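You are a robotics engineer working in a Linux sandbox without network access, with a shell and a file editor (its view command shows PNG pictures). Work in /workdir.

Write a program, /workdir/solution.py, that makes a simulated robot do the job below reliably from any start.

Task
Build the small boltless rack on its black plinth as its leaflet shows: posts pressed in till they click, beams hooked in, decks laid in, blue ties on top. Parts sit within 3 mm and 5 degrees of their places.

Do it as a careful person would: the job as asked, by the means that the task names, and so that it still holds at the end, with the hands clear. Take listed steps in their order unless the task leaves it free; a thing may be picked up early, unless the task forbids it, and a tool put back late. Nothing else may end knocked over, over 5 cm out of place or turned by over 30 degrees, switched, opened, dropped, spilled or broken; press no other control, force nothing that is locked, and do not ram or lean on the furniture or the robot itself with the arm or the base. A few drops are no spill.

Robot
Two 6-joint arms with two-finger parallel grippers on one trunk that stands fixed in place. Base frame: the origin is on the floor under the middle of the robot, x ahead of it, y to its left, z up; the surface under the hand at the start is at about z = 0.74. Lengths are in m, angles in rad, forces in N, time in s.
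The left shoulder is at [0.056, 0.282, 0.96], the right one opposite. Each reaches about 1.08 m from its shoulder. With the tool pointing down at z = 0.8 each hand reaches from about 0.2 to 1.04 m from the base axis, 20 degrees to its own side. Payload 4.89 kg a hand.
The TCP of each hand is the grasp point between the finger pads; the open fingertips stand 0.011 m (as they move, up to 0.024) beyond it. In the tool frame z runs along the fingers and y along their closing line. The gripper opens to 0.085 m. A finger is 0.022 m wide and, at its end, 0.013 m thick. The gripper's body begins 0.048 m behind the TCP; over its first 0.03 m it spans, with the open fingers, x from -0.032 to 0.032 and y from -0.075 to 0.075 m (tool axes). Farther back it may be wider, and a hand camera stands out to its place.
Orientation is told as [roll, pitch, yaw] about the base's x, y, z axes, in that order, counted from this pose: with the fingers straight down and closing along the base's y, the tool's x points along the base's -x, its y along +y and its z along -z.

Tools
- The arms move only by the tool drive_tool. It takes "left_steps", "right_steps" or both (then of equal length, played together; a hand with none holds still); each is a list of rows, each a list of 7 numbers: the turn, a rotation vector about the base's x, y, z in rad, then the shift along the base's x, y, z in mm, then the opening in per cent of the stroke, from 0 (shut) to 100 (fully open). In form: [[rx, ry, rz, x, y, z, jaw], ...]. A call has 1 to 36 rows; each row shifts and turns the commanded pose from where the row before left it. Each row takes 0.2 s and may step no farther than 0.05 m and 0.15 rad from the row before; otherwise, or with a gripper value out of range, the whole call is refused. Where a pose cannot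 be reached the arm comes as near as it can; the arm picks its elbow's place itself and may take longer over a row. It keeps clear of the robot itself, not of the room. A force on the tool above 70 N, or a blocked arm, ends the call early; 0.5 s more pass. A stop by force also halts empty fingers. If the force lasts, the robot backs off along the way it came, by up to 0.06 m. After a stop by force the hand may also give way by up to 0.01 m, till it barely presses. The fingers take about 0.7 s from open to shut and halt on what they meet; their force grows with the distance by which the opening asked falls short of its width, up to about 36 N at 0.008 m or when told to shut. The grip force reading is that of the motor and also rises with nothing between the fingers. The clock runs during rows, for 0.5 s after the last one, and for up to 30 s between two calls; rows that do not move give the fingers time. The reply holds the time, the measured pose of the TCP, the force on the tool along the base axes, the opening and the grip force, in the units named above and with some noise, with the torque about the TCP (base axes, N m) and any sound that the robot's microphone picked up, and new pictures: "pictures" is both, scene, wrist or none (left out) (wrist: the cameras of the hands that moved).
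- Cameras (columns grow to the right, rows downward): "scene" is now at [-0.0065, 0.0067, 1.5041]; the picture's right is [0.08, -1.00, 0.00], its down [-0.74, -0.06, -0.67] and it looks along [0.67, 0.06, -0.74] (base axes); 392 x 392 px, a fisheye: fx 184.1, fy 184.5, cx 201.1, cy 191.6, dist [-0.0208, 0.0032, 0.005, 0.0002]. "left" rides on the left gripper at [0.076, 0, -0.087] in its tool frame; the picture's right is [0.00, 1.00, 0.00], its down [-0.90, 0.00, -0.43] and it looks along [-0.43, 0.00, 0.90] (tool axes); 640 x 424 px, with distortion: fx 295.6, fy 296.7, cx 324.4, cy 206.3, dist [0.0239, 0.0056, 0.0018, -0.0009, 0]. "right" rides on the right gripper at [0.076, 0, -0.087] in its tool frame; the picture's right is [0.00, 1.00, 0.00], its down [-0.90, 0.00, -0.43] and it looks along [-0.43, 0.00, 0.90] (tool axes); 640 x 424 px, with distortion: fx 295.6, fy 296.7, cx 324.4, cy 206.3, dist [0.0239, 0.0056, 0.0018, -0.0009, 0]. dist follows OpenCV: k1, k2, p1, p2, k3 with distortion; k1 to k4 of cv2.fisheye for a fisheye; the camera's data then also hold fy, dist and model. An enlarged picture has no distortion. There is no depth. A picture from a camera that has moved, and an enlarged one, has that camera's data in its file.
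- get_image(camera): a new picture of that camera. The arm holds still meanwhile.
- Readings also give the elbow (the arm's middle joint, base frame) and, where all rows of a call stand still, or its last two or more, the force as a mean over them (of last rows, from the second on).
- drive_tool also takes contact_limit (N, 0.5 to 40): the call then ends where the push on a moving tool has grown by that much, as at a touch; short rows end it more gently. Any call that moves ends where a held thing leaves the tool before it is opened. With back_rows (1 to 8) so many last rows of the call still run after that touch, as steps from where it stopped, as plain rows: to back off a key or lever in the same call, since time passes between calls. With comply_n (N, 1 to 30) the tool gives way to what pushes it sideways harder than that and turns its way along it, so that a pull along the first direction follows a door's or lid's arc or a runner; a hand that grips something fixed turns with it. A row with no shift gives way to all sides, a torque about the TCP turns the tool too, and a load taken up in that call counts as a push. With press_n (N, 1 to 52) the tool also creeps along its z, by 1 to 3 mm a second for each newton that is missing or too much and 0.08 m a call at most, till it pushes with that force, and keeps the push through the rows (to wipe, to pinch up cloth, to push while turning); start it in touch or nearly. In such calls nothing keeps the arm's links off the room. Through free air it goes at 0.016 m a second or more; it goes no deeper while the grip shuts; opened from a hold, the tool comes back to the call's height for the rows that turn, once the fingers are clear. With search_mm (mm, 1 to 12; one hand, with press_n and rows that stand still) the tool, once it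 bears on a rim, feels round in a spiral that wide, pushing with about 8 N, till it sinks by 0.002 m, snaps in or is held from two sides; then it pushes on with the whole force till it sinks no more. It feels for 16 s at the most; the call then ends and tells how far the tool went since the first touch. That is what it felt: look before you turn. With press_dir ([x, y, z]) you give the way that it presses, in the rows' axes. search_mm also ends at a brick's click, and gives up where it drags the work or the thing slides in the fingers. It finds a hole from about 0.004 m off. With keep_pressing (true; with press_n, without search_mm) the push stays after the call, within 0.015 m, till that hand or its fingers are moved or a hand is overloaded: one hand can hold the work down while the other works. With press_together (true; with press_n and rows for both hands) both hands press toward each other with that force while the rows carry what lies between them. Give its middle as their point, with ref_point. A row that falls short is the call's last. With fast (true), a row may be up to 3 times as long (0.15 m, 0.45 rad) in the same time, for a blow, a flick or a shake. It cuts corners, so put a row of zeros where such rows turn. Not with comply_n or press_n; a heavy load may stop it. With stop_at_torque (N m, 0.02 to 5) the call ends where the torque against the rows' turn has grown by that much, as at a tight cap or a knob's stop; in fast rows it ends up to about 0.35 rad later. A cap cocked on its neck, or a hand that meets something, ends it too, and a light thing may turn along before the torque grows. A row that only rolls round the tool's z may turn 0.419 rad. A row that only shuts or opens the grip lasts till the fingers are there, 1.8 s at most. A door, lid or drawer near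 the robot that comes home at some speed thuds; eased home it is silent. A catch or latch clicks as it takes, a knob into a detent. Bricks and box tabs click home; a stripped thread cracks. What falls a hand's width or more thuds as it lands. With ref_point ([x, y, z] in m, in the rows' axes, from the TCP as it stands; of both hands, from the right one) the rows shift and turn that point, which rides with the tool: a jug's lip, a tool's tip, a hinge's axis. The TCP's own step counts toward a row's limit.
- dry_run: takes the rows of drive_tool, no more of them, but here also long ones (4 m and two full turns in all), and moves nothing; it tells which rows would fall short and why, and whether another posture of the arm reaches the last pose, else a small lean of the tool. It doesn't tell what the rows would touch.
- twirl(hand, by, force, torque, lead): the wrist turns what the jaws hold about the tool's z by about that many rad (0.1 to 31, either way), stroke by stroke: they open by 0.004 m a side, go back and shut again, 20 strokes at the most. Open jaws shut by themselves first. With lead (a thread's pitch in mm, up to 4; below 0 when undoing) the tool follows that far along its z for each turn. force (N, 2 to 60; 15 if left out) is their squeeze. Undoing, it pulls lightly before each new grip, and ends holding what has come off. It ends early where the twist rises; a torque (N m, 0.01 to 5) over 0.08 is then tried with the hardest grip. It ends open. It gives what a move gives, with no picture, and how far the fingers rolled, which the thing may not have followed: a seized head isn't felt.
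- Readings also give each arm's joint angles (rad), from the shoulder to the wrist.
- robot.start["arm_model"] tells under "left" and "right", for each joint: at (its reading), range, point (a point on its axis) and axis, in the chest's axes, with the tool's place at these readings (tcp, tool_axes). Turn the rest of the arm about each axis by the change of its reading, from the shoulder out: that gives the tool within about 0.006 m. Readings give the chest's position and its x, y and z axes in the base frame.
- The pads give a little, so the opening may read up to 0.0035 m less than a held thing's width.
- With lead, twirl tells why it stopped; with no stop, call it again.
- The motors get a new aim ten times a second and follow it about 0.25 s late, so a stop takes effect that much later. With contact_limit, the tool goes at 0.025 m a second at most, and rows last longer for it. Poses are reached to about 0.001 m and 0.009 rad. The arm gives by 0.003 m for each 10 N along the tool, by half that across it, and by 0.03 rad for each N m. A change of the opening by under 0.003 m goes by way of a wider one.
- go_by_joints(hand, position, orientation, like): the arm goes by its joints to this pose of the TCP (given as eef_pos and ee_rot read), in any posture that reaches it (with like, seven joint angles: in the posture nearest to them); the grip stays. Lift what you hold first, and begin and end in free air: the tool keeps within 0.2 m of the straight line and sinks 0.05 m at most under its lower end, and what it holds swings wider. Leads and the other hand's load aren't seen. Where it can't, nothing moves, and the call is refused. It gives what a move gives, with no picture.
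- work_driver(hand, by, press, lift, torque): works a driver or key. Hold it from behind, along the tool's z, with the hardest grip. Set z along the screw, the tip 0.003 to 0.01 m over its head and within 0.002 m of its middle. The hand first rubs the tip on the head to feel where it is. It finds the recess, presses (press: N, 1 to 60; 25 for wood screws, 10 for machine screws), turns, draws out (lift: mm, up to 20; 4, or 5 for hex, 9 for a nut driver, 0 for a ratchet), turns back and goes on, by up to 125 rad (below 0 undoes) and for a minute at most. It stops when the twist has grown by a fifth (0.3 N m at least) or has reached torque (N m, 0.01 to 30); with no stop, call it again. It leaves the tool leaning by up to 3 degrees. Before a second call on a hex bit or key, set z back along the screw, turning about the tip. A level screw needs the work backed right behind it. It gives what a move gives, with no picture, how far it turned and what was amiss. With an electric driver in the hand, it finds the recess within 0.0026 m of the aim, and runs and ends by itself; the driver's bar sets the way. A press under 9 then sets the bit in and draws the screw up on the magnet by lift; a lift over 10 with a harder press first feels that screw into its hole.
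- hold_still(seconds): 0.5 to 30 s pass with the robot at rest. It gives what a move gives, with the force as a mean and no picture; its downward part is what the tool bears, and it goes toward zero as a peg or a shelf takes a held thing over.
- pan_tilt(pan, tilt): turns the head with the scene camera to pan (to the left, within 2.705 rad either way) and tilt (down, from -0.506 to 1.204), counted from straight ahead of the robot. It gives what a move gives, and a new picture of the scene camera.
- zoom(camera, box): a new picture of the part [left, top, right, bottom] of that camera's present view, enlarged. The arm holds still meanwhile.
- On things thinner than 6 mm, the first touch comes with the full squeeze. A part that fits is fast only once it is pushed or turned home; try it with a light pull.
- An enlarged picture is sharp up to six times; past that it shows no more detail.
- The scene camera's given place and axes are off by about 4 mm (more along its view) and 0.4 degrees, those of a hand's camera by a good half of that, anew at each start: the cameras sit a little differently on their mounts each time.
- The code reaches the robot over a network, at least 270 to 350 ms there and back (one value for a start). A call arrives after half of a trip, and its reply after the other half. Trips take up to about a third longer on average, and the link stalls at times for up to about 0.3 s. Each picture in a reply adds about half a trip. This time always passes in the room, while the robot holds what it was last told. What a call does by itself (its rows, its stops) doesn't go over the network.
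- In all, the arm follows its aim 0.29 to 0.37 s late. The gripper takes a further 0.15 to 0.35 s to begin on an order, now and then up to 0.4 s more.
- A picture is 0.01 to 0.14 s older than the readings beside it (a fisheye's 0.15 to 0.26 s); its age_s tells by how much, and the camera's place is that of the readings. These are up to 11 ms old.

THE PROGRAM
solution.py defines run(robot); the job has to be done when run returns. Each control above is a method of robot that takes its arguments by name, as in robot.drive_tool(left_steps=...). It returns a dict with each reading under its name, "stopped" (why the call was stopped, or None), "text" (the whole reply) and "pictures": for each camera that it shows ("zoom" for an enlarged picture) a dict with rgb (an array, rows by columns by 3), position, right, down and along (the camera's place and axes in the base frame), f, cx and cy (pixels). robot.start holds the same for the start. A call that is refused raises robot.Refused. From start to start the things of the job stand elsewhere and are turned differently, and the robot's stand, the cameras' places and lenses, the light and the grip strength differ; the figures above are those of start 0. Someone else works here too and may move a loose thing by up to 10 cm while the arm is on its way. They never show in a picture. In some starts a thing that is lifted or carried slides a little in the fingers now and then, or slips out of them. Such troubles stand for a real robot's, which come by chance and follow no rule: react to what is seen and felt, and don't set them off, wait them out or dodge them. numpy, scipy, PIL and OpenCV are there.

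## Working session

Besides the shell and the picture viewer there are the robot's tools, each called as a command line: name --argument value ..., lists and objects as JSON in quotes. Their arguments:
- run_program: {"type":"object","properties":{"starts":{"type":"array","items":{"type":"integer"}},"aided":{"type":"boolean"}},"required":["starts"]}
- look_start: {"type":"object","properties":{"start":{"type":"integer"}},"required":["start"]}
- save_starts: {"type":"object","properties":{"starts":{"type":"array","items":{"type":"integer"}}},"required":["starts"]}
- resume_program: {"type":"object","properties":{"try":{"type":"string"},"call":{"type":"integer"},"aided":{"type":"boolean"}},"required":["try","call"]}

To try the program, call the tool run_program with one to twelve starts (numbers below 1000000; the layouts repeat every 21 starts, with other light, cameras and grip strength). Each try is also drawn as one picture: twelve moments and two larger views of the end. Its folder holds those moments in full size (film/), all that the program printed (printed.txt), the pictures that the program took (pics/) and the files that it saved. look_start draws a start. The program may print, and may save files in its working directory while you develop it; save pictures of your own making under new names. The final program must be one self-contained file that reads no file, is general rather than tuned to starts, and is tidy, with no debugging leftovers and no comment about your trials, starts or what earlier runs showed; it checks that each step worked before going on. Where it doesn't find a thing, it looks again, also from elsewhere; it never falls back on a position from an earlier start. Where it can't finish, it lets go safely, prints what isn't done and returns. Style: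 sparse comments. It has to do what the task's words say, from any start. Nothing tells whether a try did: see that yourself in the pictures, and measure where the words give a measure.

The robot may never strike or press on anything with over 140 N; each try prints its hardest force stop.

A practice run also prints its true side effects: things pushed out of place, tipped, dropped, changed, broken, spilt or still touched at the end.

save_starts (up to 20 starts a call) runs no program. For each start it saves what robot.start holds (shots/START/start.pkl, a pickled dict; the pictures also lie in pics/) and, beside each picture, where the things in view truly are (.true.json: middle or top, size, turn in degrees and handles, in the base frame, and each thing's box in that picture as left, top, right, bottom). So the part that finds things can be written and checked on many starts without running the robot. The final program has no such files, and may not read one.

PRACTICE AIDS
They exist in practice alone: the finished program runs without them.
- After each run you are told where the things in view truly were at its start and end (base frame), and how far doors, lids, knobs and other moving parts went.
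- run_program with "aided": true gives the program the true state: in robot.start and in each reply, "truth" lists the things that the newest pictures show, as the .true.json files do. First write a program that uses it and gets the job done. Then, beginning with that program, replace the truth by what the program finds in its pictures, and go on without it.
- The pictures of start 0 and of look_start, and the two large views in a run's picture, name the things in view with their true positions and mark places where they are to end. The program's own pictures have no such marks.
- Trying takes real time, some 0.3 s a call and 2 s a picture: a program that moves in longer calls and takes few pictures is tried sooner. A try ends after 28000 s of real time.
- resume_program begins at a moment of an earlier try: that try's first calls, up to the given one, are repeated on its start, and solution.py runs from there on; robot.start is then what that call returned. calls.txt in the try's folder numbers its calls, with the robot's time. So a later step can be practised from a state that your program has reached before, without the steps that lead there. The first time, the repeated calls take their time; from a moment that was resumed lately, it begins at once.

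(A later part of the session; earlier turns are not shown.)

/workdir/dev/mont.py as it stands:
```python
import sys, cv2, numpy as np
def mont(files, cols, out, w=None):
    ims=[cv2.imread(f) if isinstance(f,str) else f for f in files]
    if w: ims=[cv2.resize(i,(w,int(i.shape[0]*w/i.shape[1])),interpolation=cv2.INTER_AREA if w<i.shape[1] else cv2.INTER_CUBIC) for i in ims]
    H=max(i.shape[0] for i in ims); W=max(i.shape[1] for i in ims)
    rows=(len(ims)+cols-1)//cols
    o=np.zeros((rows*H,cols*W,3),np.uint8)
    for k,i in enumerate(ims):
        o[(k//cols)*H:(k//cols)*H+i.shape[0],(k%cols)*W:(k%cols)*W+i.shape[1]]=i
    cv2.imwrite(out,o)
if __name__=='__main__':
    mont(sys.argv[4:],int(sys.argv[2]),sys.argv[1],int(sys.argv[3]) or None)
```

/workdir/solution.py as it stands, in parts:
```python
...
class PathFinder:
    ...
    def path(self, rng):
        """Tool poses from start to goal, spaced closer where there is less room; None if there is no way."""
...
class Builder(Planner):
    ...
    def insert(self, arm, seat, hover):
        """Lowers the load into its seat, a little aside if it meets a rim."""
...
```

View /workdir/runs/037_start233/film.png

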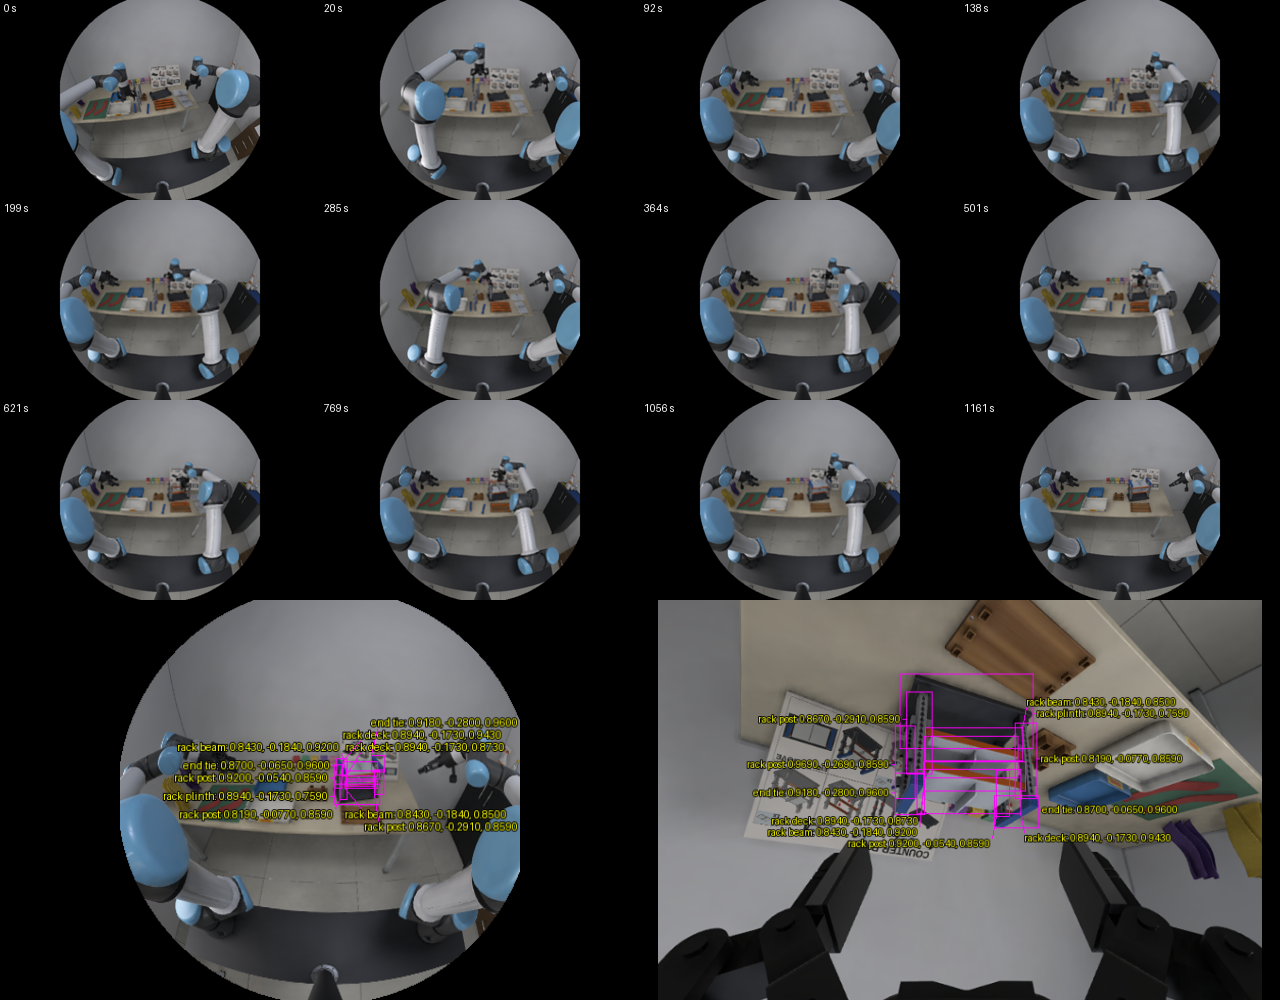

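```bash
cd /workdir; ls runs/037_start233/pics/*zoom.png | xargs -n1 basename | tr '\n' ' '; echo; grep -n "zoom\|pan_tilt" runs/037_start233/calls.txt | cut -c1-140 | sed -n 1,100p
```

```text
005_zoom.png 008_zoom.png 010_zoom.png 011_zoom.png 058_zoom.png 059_zoom.png 069_zoom.png 070_zoom.png 074_zoom.png 075_zoom.png 086_zoom.png 087_zoom.png 094_zoom.png 095_zoom.png 105_zoom.png 106_zoom.png 113_zoom.png 114_zoom.png 123_zoom.png 124_zoom.png 132_zoom.png 133_zoom.png 142_zoom.png 143_zoom.png 150_zoom.png 151_zoom.png 159_zoom.png 160_zoom.png 165_zoom.png 166_zoom.png 174_zoom.png 175_zoom.png 181_zoom.png 182_zoom.png 189_zoom.png 190_zoom.png 194_zoom.png 196_zoom.png 205_zoom.png 206_zoom.png 212_zoom.png 213_zoom.png 221_zoom.png 222_zoom.png 231_zoom.png 232_zoom.png 237_zoom.png 238_zoom.png 243_zoom.png 244_zoom.png 253_zoom.png 254_zoom.png 258_zoom.png 259_zoom.png 266_zoom.png 267_zoom.png 277_zoom.png 278_zoom.png 282_zoom.png 283_zoom.png 288_zoom.png 289_zoom.png 296_zoom.png 297_zoom.png 304_zoom.png 305_zoom.png 310_zoom.png 311_zoom.png 317_zoom.png 318_zoom.png 322_zoom.png 323_zoom.png 328_zoom.png 329_zoom.png 338_zoom.png 339_zoom.png 346_zoom.png 347_zoom.png 355_zoom.png 356_zoom.png 366_zoom.png 367_zoom.png 371_zoom.png 372_zoom.png 376_zoom.png 377_zoom.png 385_zoom.png 386_zoom.png 393_zoom.png 394_zoom.png 403_zoom.png 404_zoom.png 413_zoom.png 414_zoom.png 418_zoom.png 419_zoom.png 423_zoom.png 424_zoom.png 432_zoom.png 433_zoom.png 439_zoom.png 440_zoom.png 445_zoom.png 446_zoom.png 452_zoom.png 453_zoom.png 458_zoom.png 459_zoom.png 463_zoom.png 464_zoom.png 471_zoom.png 472_zoom.png 477_zoom.png 478_zoom.png 486_zoom.png 487_zoom.png 491_zoom.png 492_zoom.png 496_zoom.png 497_zoom.png 504_zoom.png 505_zoom.png 511_zoom.png 512_zoom.png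 519_zoom.png 520_zoom.png 524_zoom.png 525_zoom.png 529_zoom.png 530_zoom.png 531_zoom.png 
3:3 9.2 s pan_tilt
4:4 9.8 s zoom
7:7 14.3 s zoom
8:8 14.8 s zoom
9:9 15.4 s zoom
43:43 181.9 s zoom
44:44 182.5 s zoom
52:52 200.5 s zoom
53:53 201.0 s zoom
57:57 208.2 s zoom
58:58 208.8 s zoom
67:67 227.3 s zoom
68:68 227.9 s zoom
74:74 251.6 s zoom
75:75 252.1 s zoom
83:83 269.7 s zoom
84:84 270.3 s zoom
91:91 281.4 s zoom
92:92 281.9 s zoom
100:100 299.6 s zoom
101:101 300.1 s zoom
107:107 324.1 s zoom
108:108 324.6 s zoom
116:116 344.8 s zoom
117:117 345.4 s zoom
124:124 356.4 s zoom
125:125 357.0 s zoom
132:132 372.6 s zoom
133:133 373.2 s zoom
137:137 386.0 s zoom
138:138 386.6 s zoom
145:145 405.2 s zoom
146:146 405.8 s zoom
152:152 415.2 s zoom
153:153 415.8 s zoom
159:159 429.8 s zoom
160:160 430.4 s zoom
164:164 451.0 s zoom
165:165 451.6 s zoom
173:173 477.6 s zoom
174:174 478.1 s zoom
180:180 488.0 s zoom
181:181 488.7 s zoom
188:188 503.0 s zoom
189:189 503.5 s zoom
198:198 520.5 s zoom
199:199 521.0 s zoom
203:203 528.7 s zoom
204:204 529.2 s zoom
209:209 547.9 s zoom
210:210 548.5 s zoom
218:218 568.9 s zoom
219:219 569.4 s zoom
223:223 575.8 s zoom
224:224 576.3 s zoom
230:230 588.5 s zoom
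231:231 589.0 s zoom
241:241 607.2 s zoom
242:242 607.8 s zoom
246:246 616.2 s zoom
247:247 616.7 s zoom
251:251 627.3 s zoom
252:252 627.8 s zoom
259:259 645.4 s zoom
260:260 646.0 s zoom
266:266 658.8 s zoom
267:267 659.4 s zoom
272:272 669.4 s zoom
273:273 669.9 s zoom
279:279 681.4 s zoom
280:280 682.0 s zoom
284:284 691.3 s zoom
285:285 691.9 s zoom
289:289 709.6 s zoom
290:290 710.2 s zoom
298:298 730.0 s zoom
299:299 730.6 s zoom
306:306 741.8 s zoom
307:307 742.4 s zoom
315:315 758.1 s zoom
316:316 758.6 s zoom
325:325 776.3 s zoom
326:326 776.9 s zoom
330:330 786.4 s zoom
331:331 786.9 s zoom
335:335 801.5 s zoom
336:336 802.1 s zoom
343:343 822.6 s zoom
344:344 823.2 s zoom
351:351 834.6 s zoom
352:352 835.1 s zoom
361:361 852.2 s zoom
362:362 852.8 s zoom
370:370 869.3 s zoom
371:371 869.9 s zoom
375:375 878.9 s zoom
376:376 879.5 s zoom
380:380 892.6 s zoom
381:381 893.2 s zoom
388:388 910.7 s zoom
```

```bash
cd /workdir; fs=""; for d in runs/036_* runs/037_*; do f=$(ls $d/pics/*zoom.png | tail -1); fs="$fs $f"; done; echo $fs; python3 dev/mont.py dev/m_last12.png 4 420 $fs
```

```text
runs/036_start217/pics/537_zoom.png runs/036_start218/pics/570_zoom.png runs/036_start219/pics/530_zoom.png runs/036_start220/pics/558_zoom.png runs/036_start221/pics/574_zoom.png runs/036_start222/pics/557_zoom.png runs/037_start223/pics/541_zoom.png runs/037_start233/pics/531_zoom.png runs/037_start234/pics/546_zoom.png runs/037_start235/pics/561_zoom.png runs/037_start236/pics/601_zoom.png runs/037_start237/pics/514_zoom.png
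```

View /workdir/dev/m_last12.png

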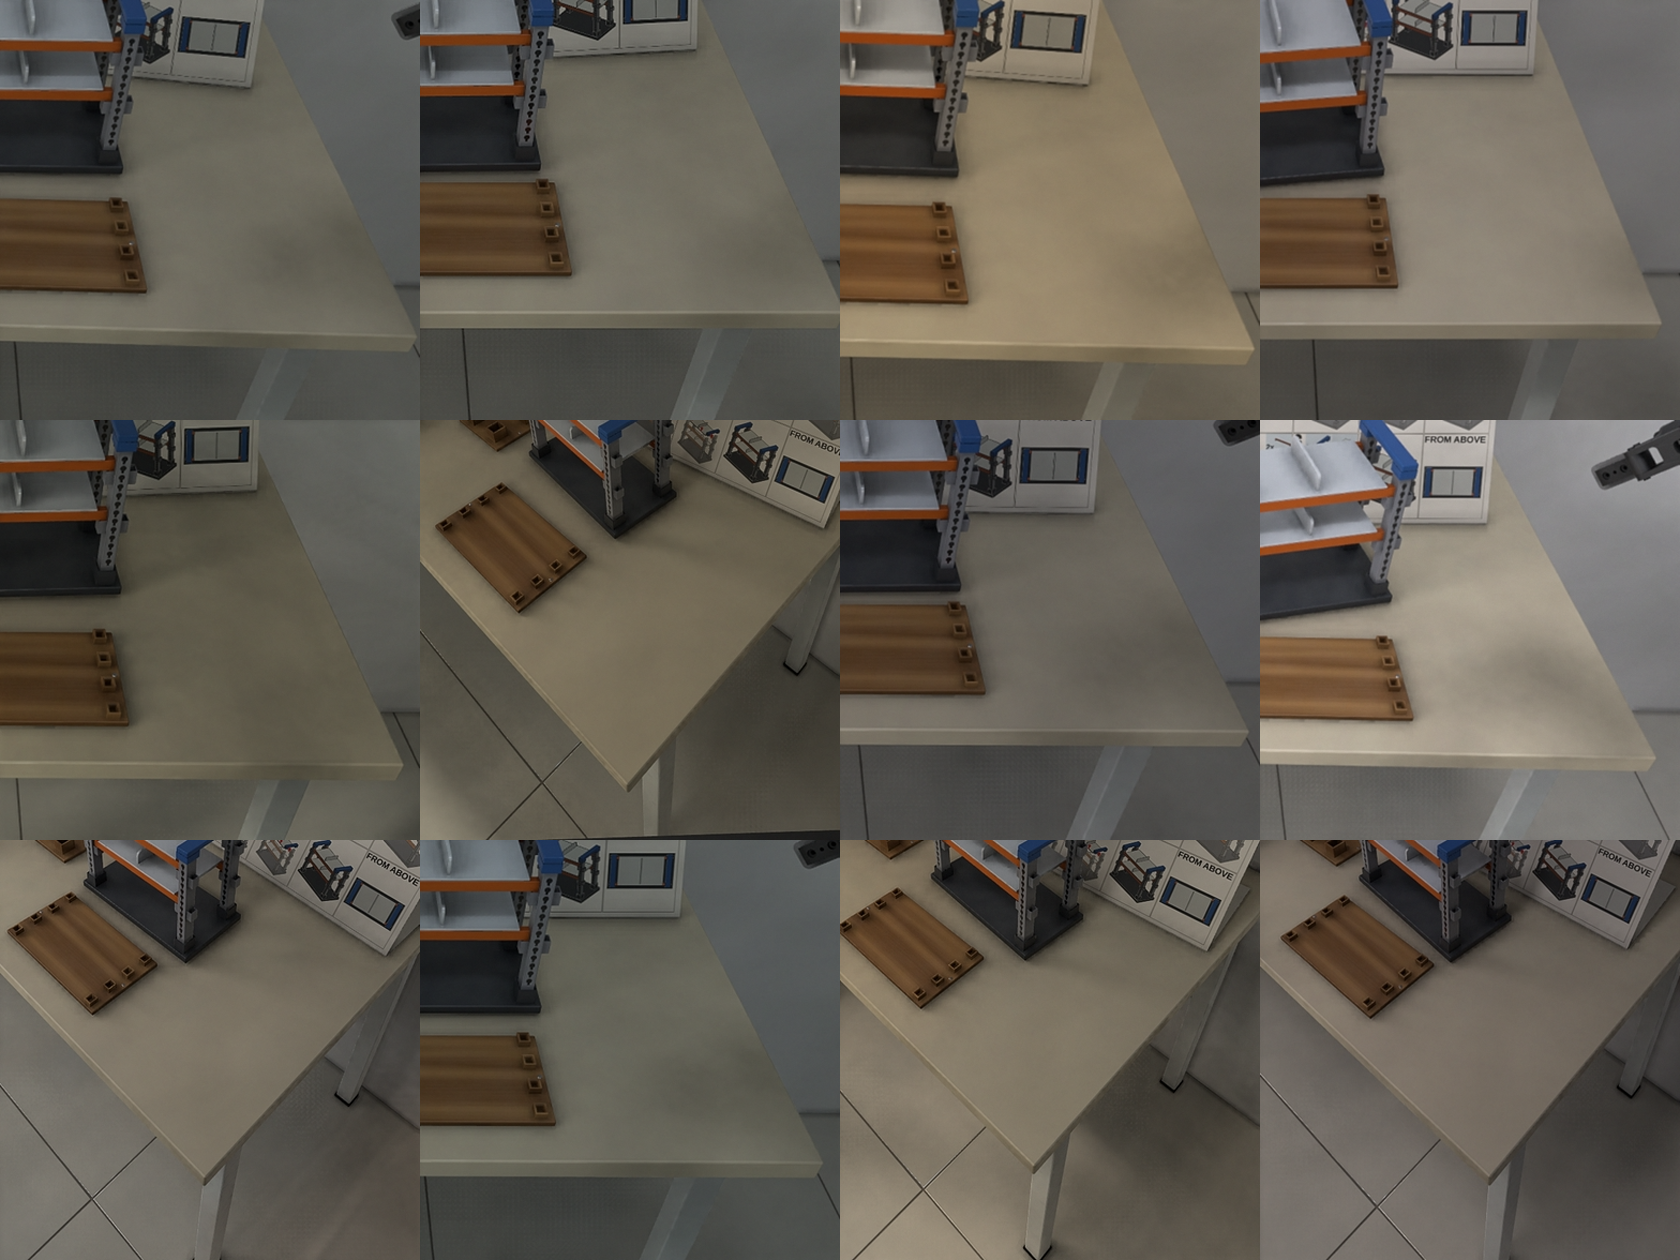

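```bash
cd /workdir; p=runs/037_start233/pics; python3 dev/mont.py dev/m_233.png 4 420 $p/231_zoom.png $p/237_zoom.png $p/243_zoom.png $p/277_zoom.png $p/282_zoom.png $p/288_zoom.png $p/322_zoom.png $p/328_zoom.png $p/371_zoom.png $p/418_zoom.png $p/423_zoom.png $p/529_zoom.png
```

```text
(no output)
```

View /workdir/dev/m_233.png

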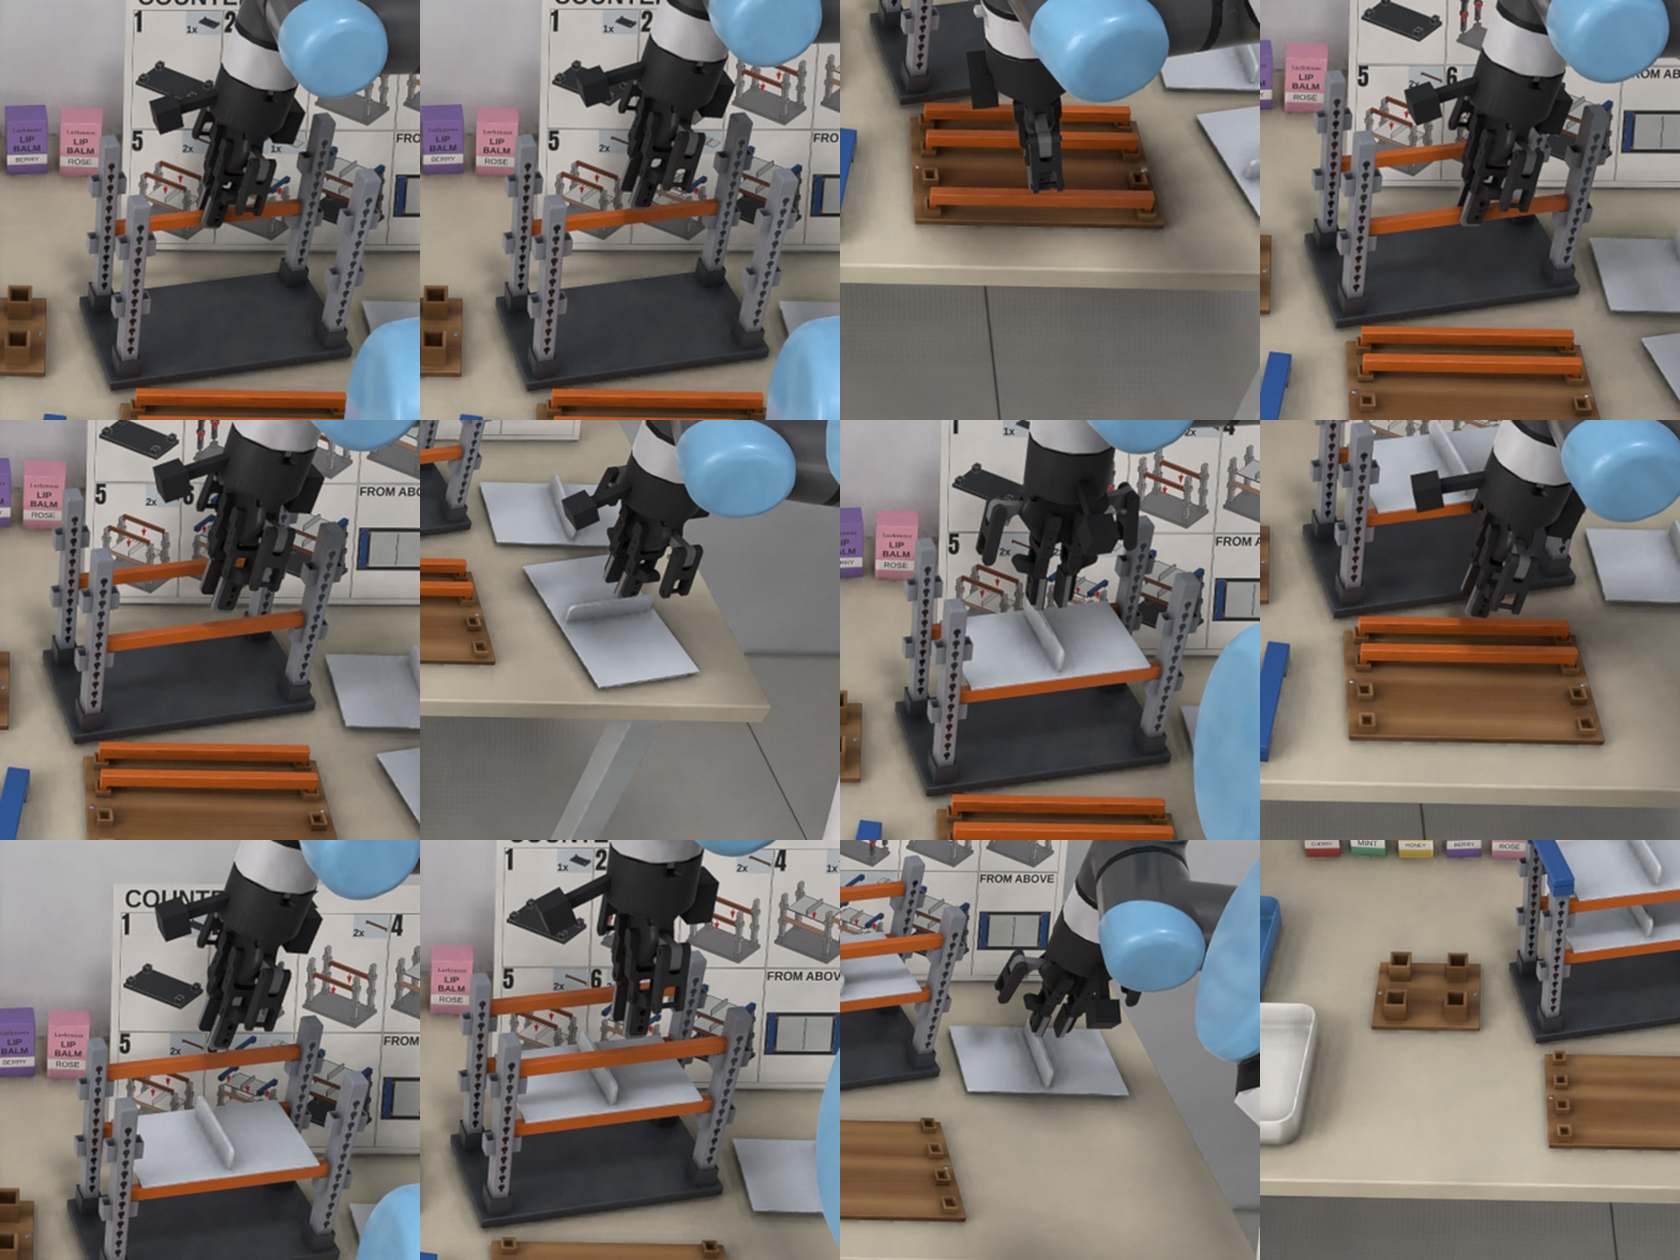

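```bash
cd /workdir; python3 - <<'E'
import glob, cv2, os, sys
sys.path.insert(0,'dev')
from mont import mont
ims=[]
for d in sorted(glob.glob('runs/036_*')+glob.glob('runs/037_*')):
    f=sorted(glob.glob(d+'/pics/*_right.png'))[-1]
    im=cv2.imread(f)[40:330,170:500]
    im=cv2.resize(im,None,fx=1.4,fy=1.4,interpolation=cv2.INTER_CUBIC)
    cv2.putText(im,d[-3:],(5,25),0,0.8,(0,255,255),2)
    ims.append(im)
mont(ims,4,'dev/m_end12.png')
E
grep -n "open(\|np.load\|pickle\|imwrite\|truth\|debug\|DEBUG\|TODO" solution.py; echo ---; grep -n "#" solution.py | cut -c1-170; echo ---; grep -n "print(" solution.py; grep -n "^import\|^from" solution.py; python3 -m pyflakes solution.py 2>&1 | head
```

```text
---
23:# ---------------------------------------------------------------- poses
85:# ---------------------------------------------------------------- shapes
189:# ---------------------------------------------------------------- pictures and model fitting
442:# ---------------------------------------------------------------- reach, clearance and paths
635:# ---------------------------------------------------------------- grasps and places
793:# ---------------------------------------------------------------- the robot
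949:# ---------------------------------------------------------------- finding the parts
1191:# ---------------------------------------------------------------- moving about and looking
1294:# ---------------------------------------------------------------- choosing what to move
1524:# ---------------------------------------------------------------- the job
1569:    # -------------------------------------------------------- surveying
1702:    # -------------------------------------------------------- picking up
1784:    # -------------------------------------------------------- putting in
1969:    # -------------------------------------------------------- the whole
---
2013:                print('Setback:', trouble)
2034:    print('Not done: ' + ', '.join(missing) if missing else 'The rack is built.')
2:import copy
3:import itertools
4:import time
5:from collections import Counter, namedtuple
6:from contextlib import suppress
7:from types import SimpleNamespace
9:import cv2
10:import numpy as np
11:from numpy.linalg import inv as inverse
12:from scipy import ndimage
13:from scipy.optimize import linear_sum_assignment
14:from scipy.spatial.distance import cdist
15:from scipy.spatial.transform import Rotation
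python3.13: No module named pyflakes
```

View /workdir/dev/m_end12.png

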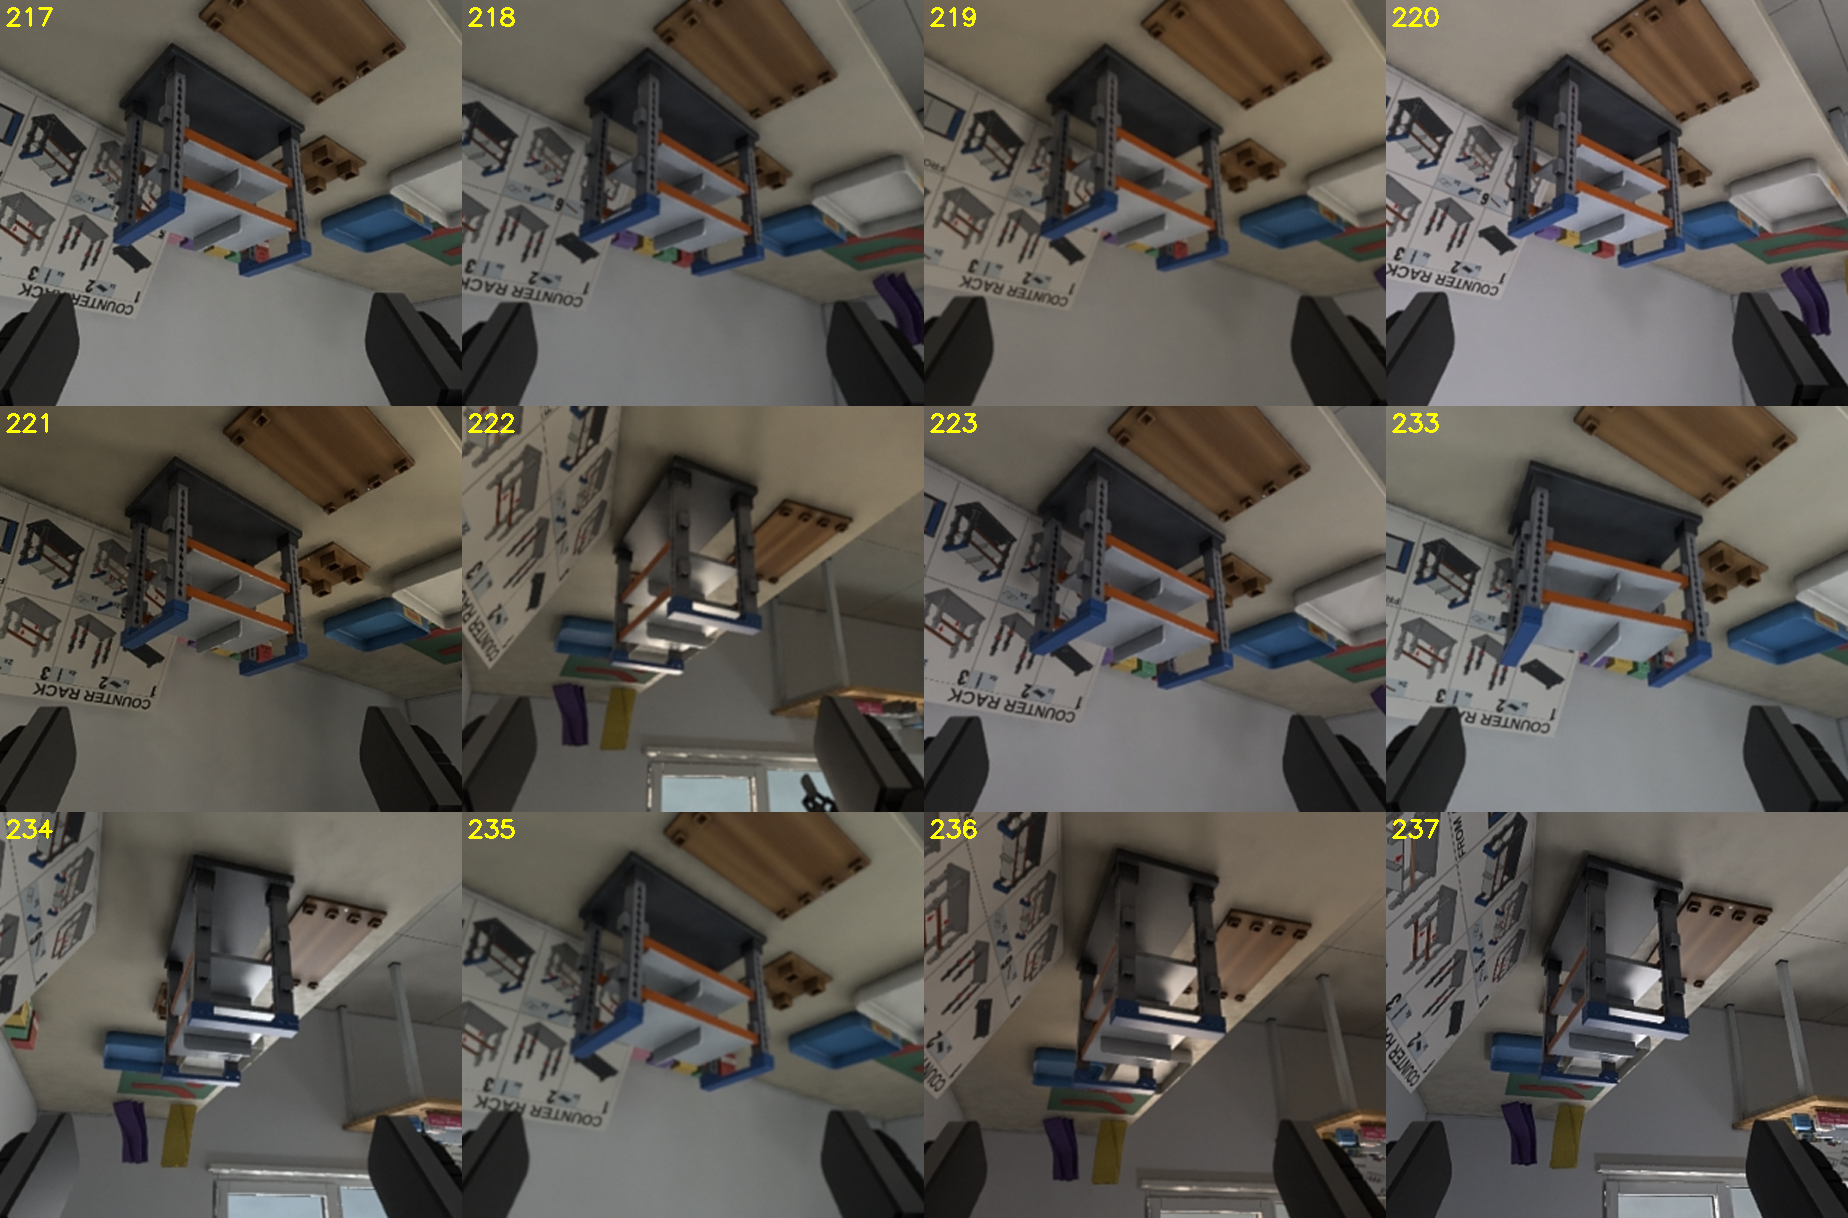

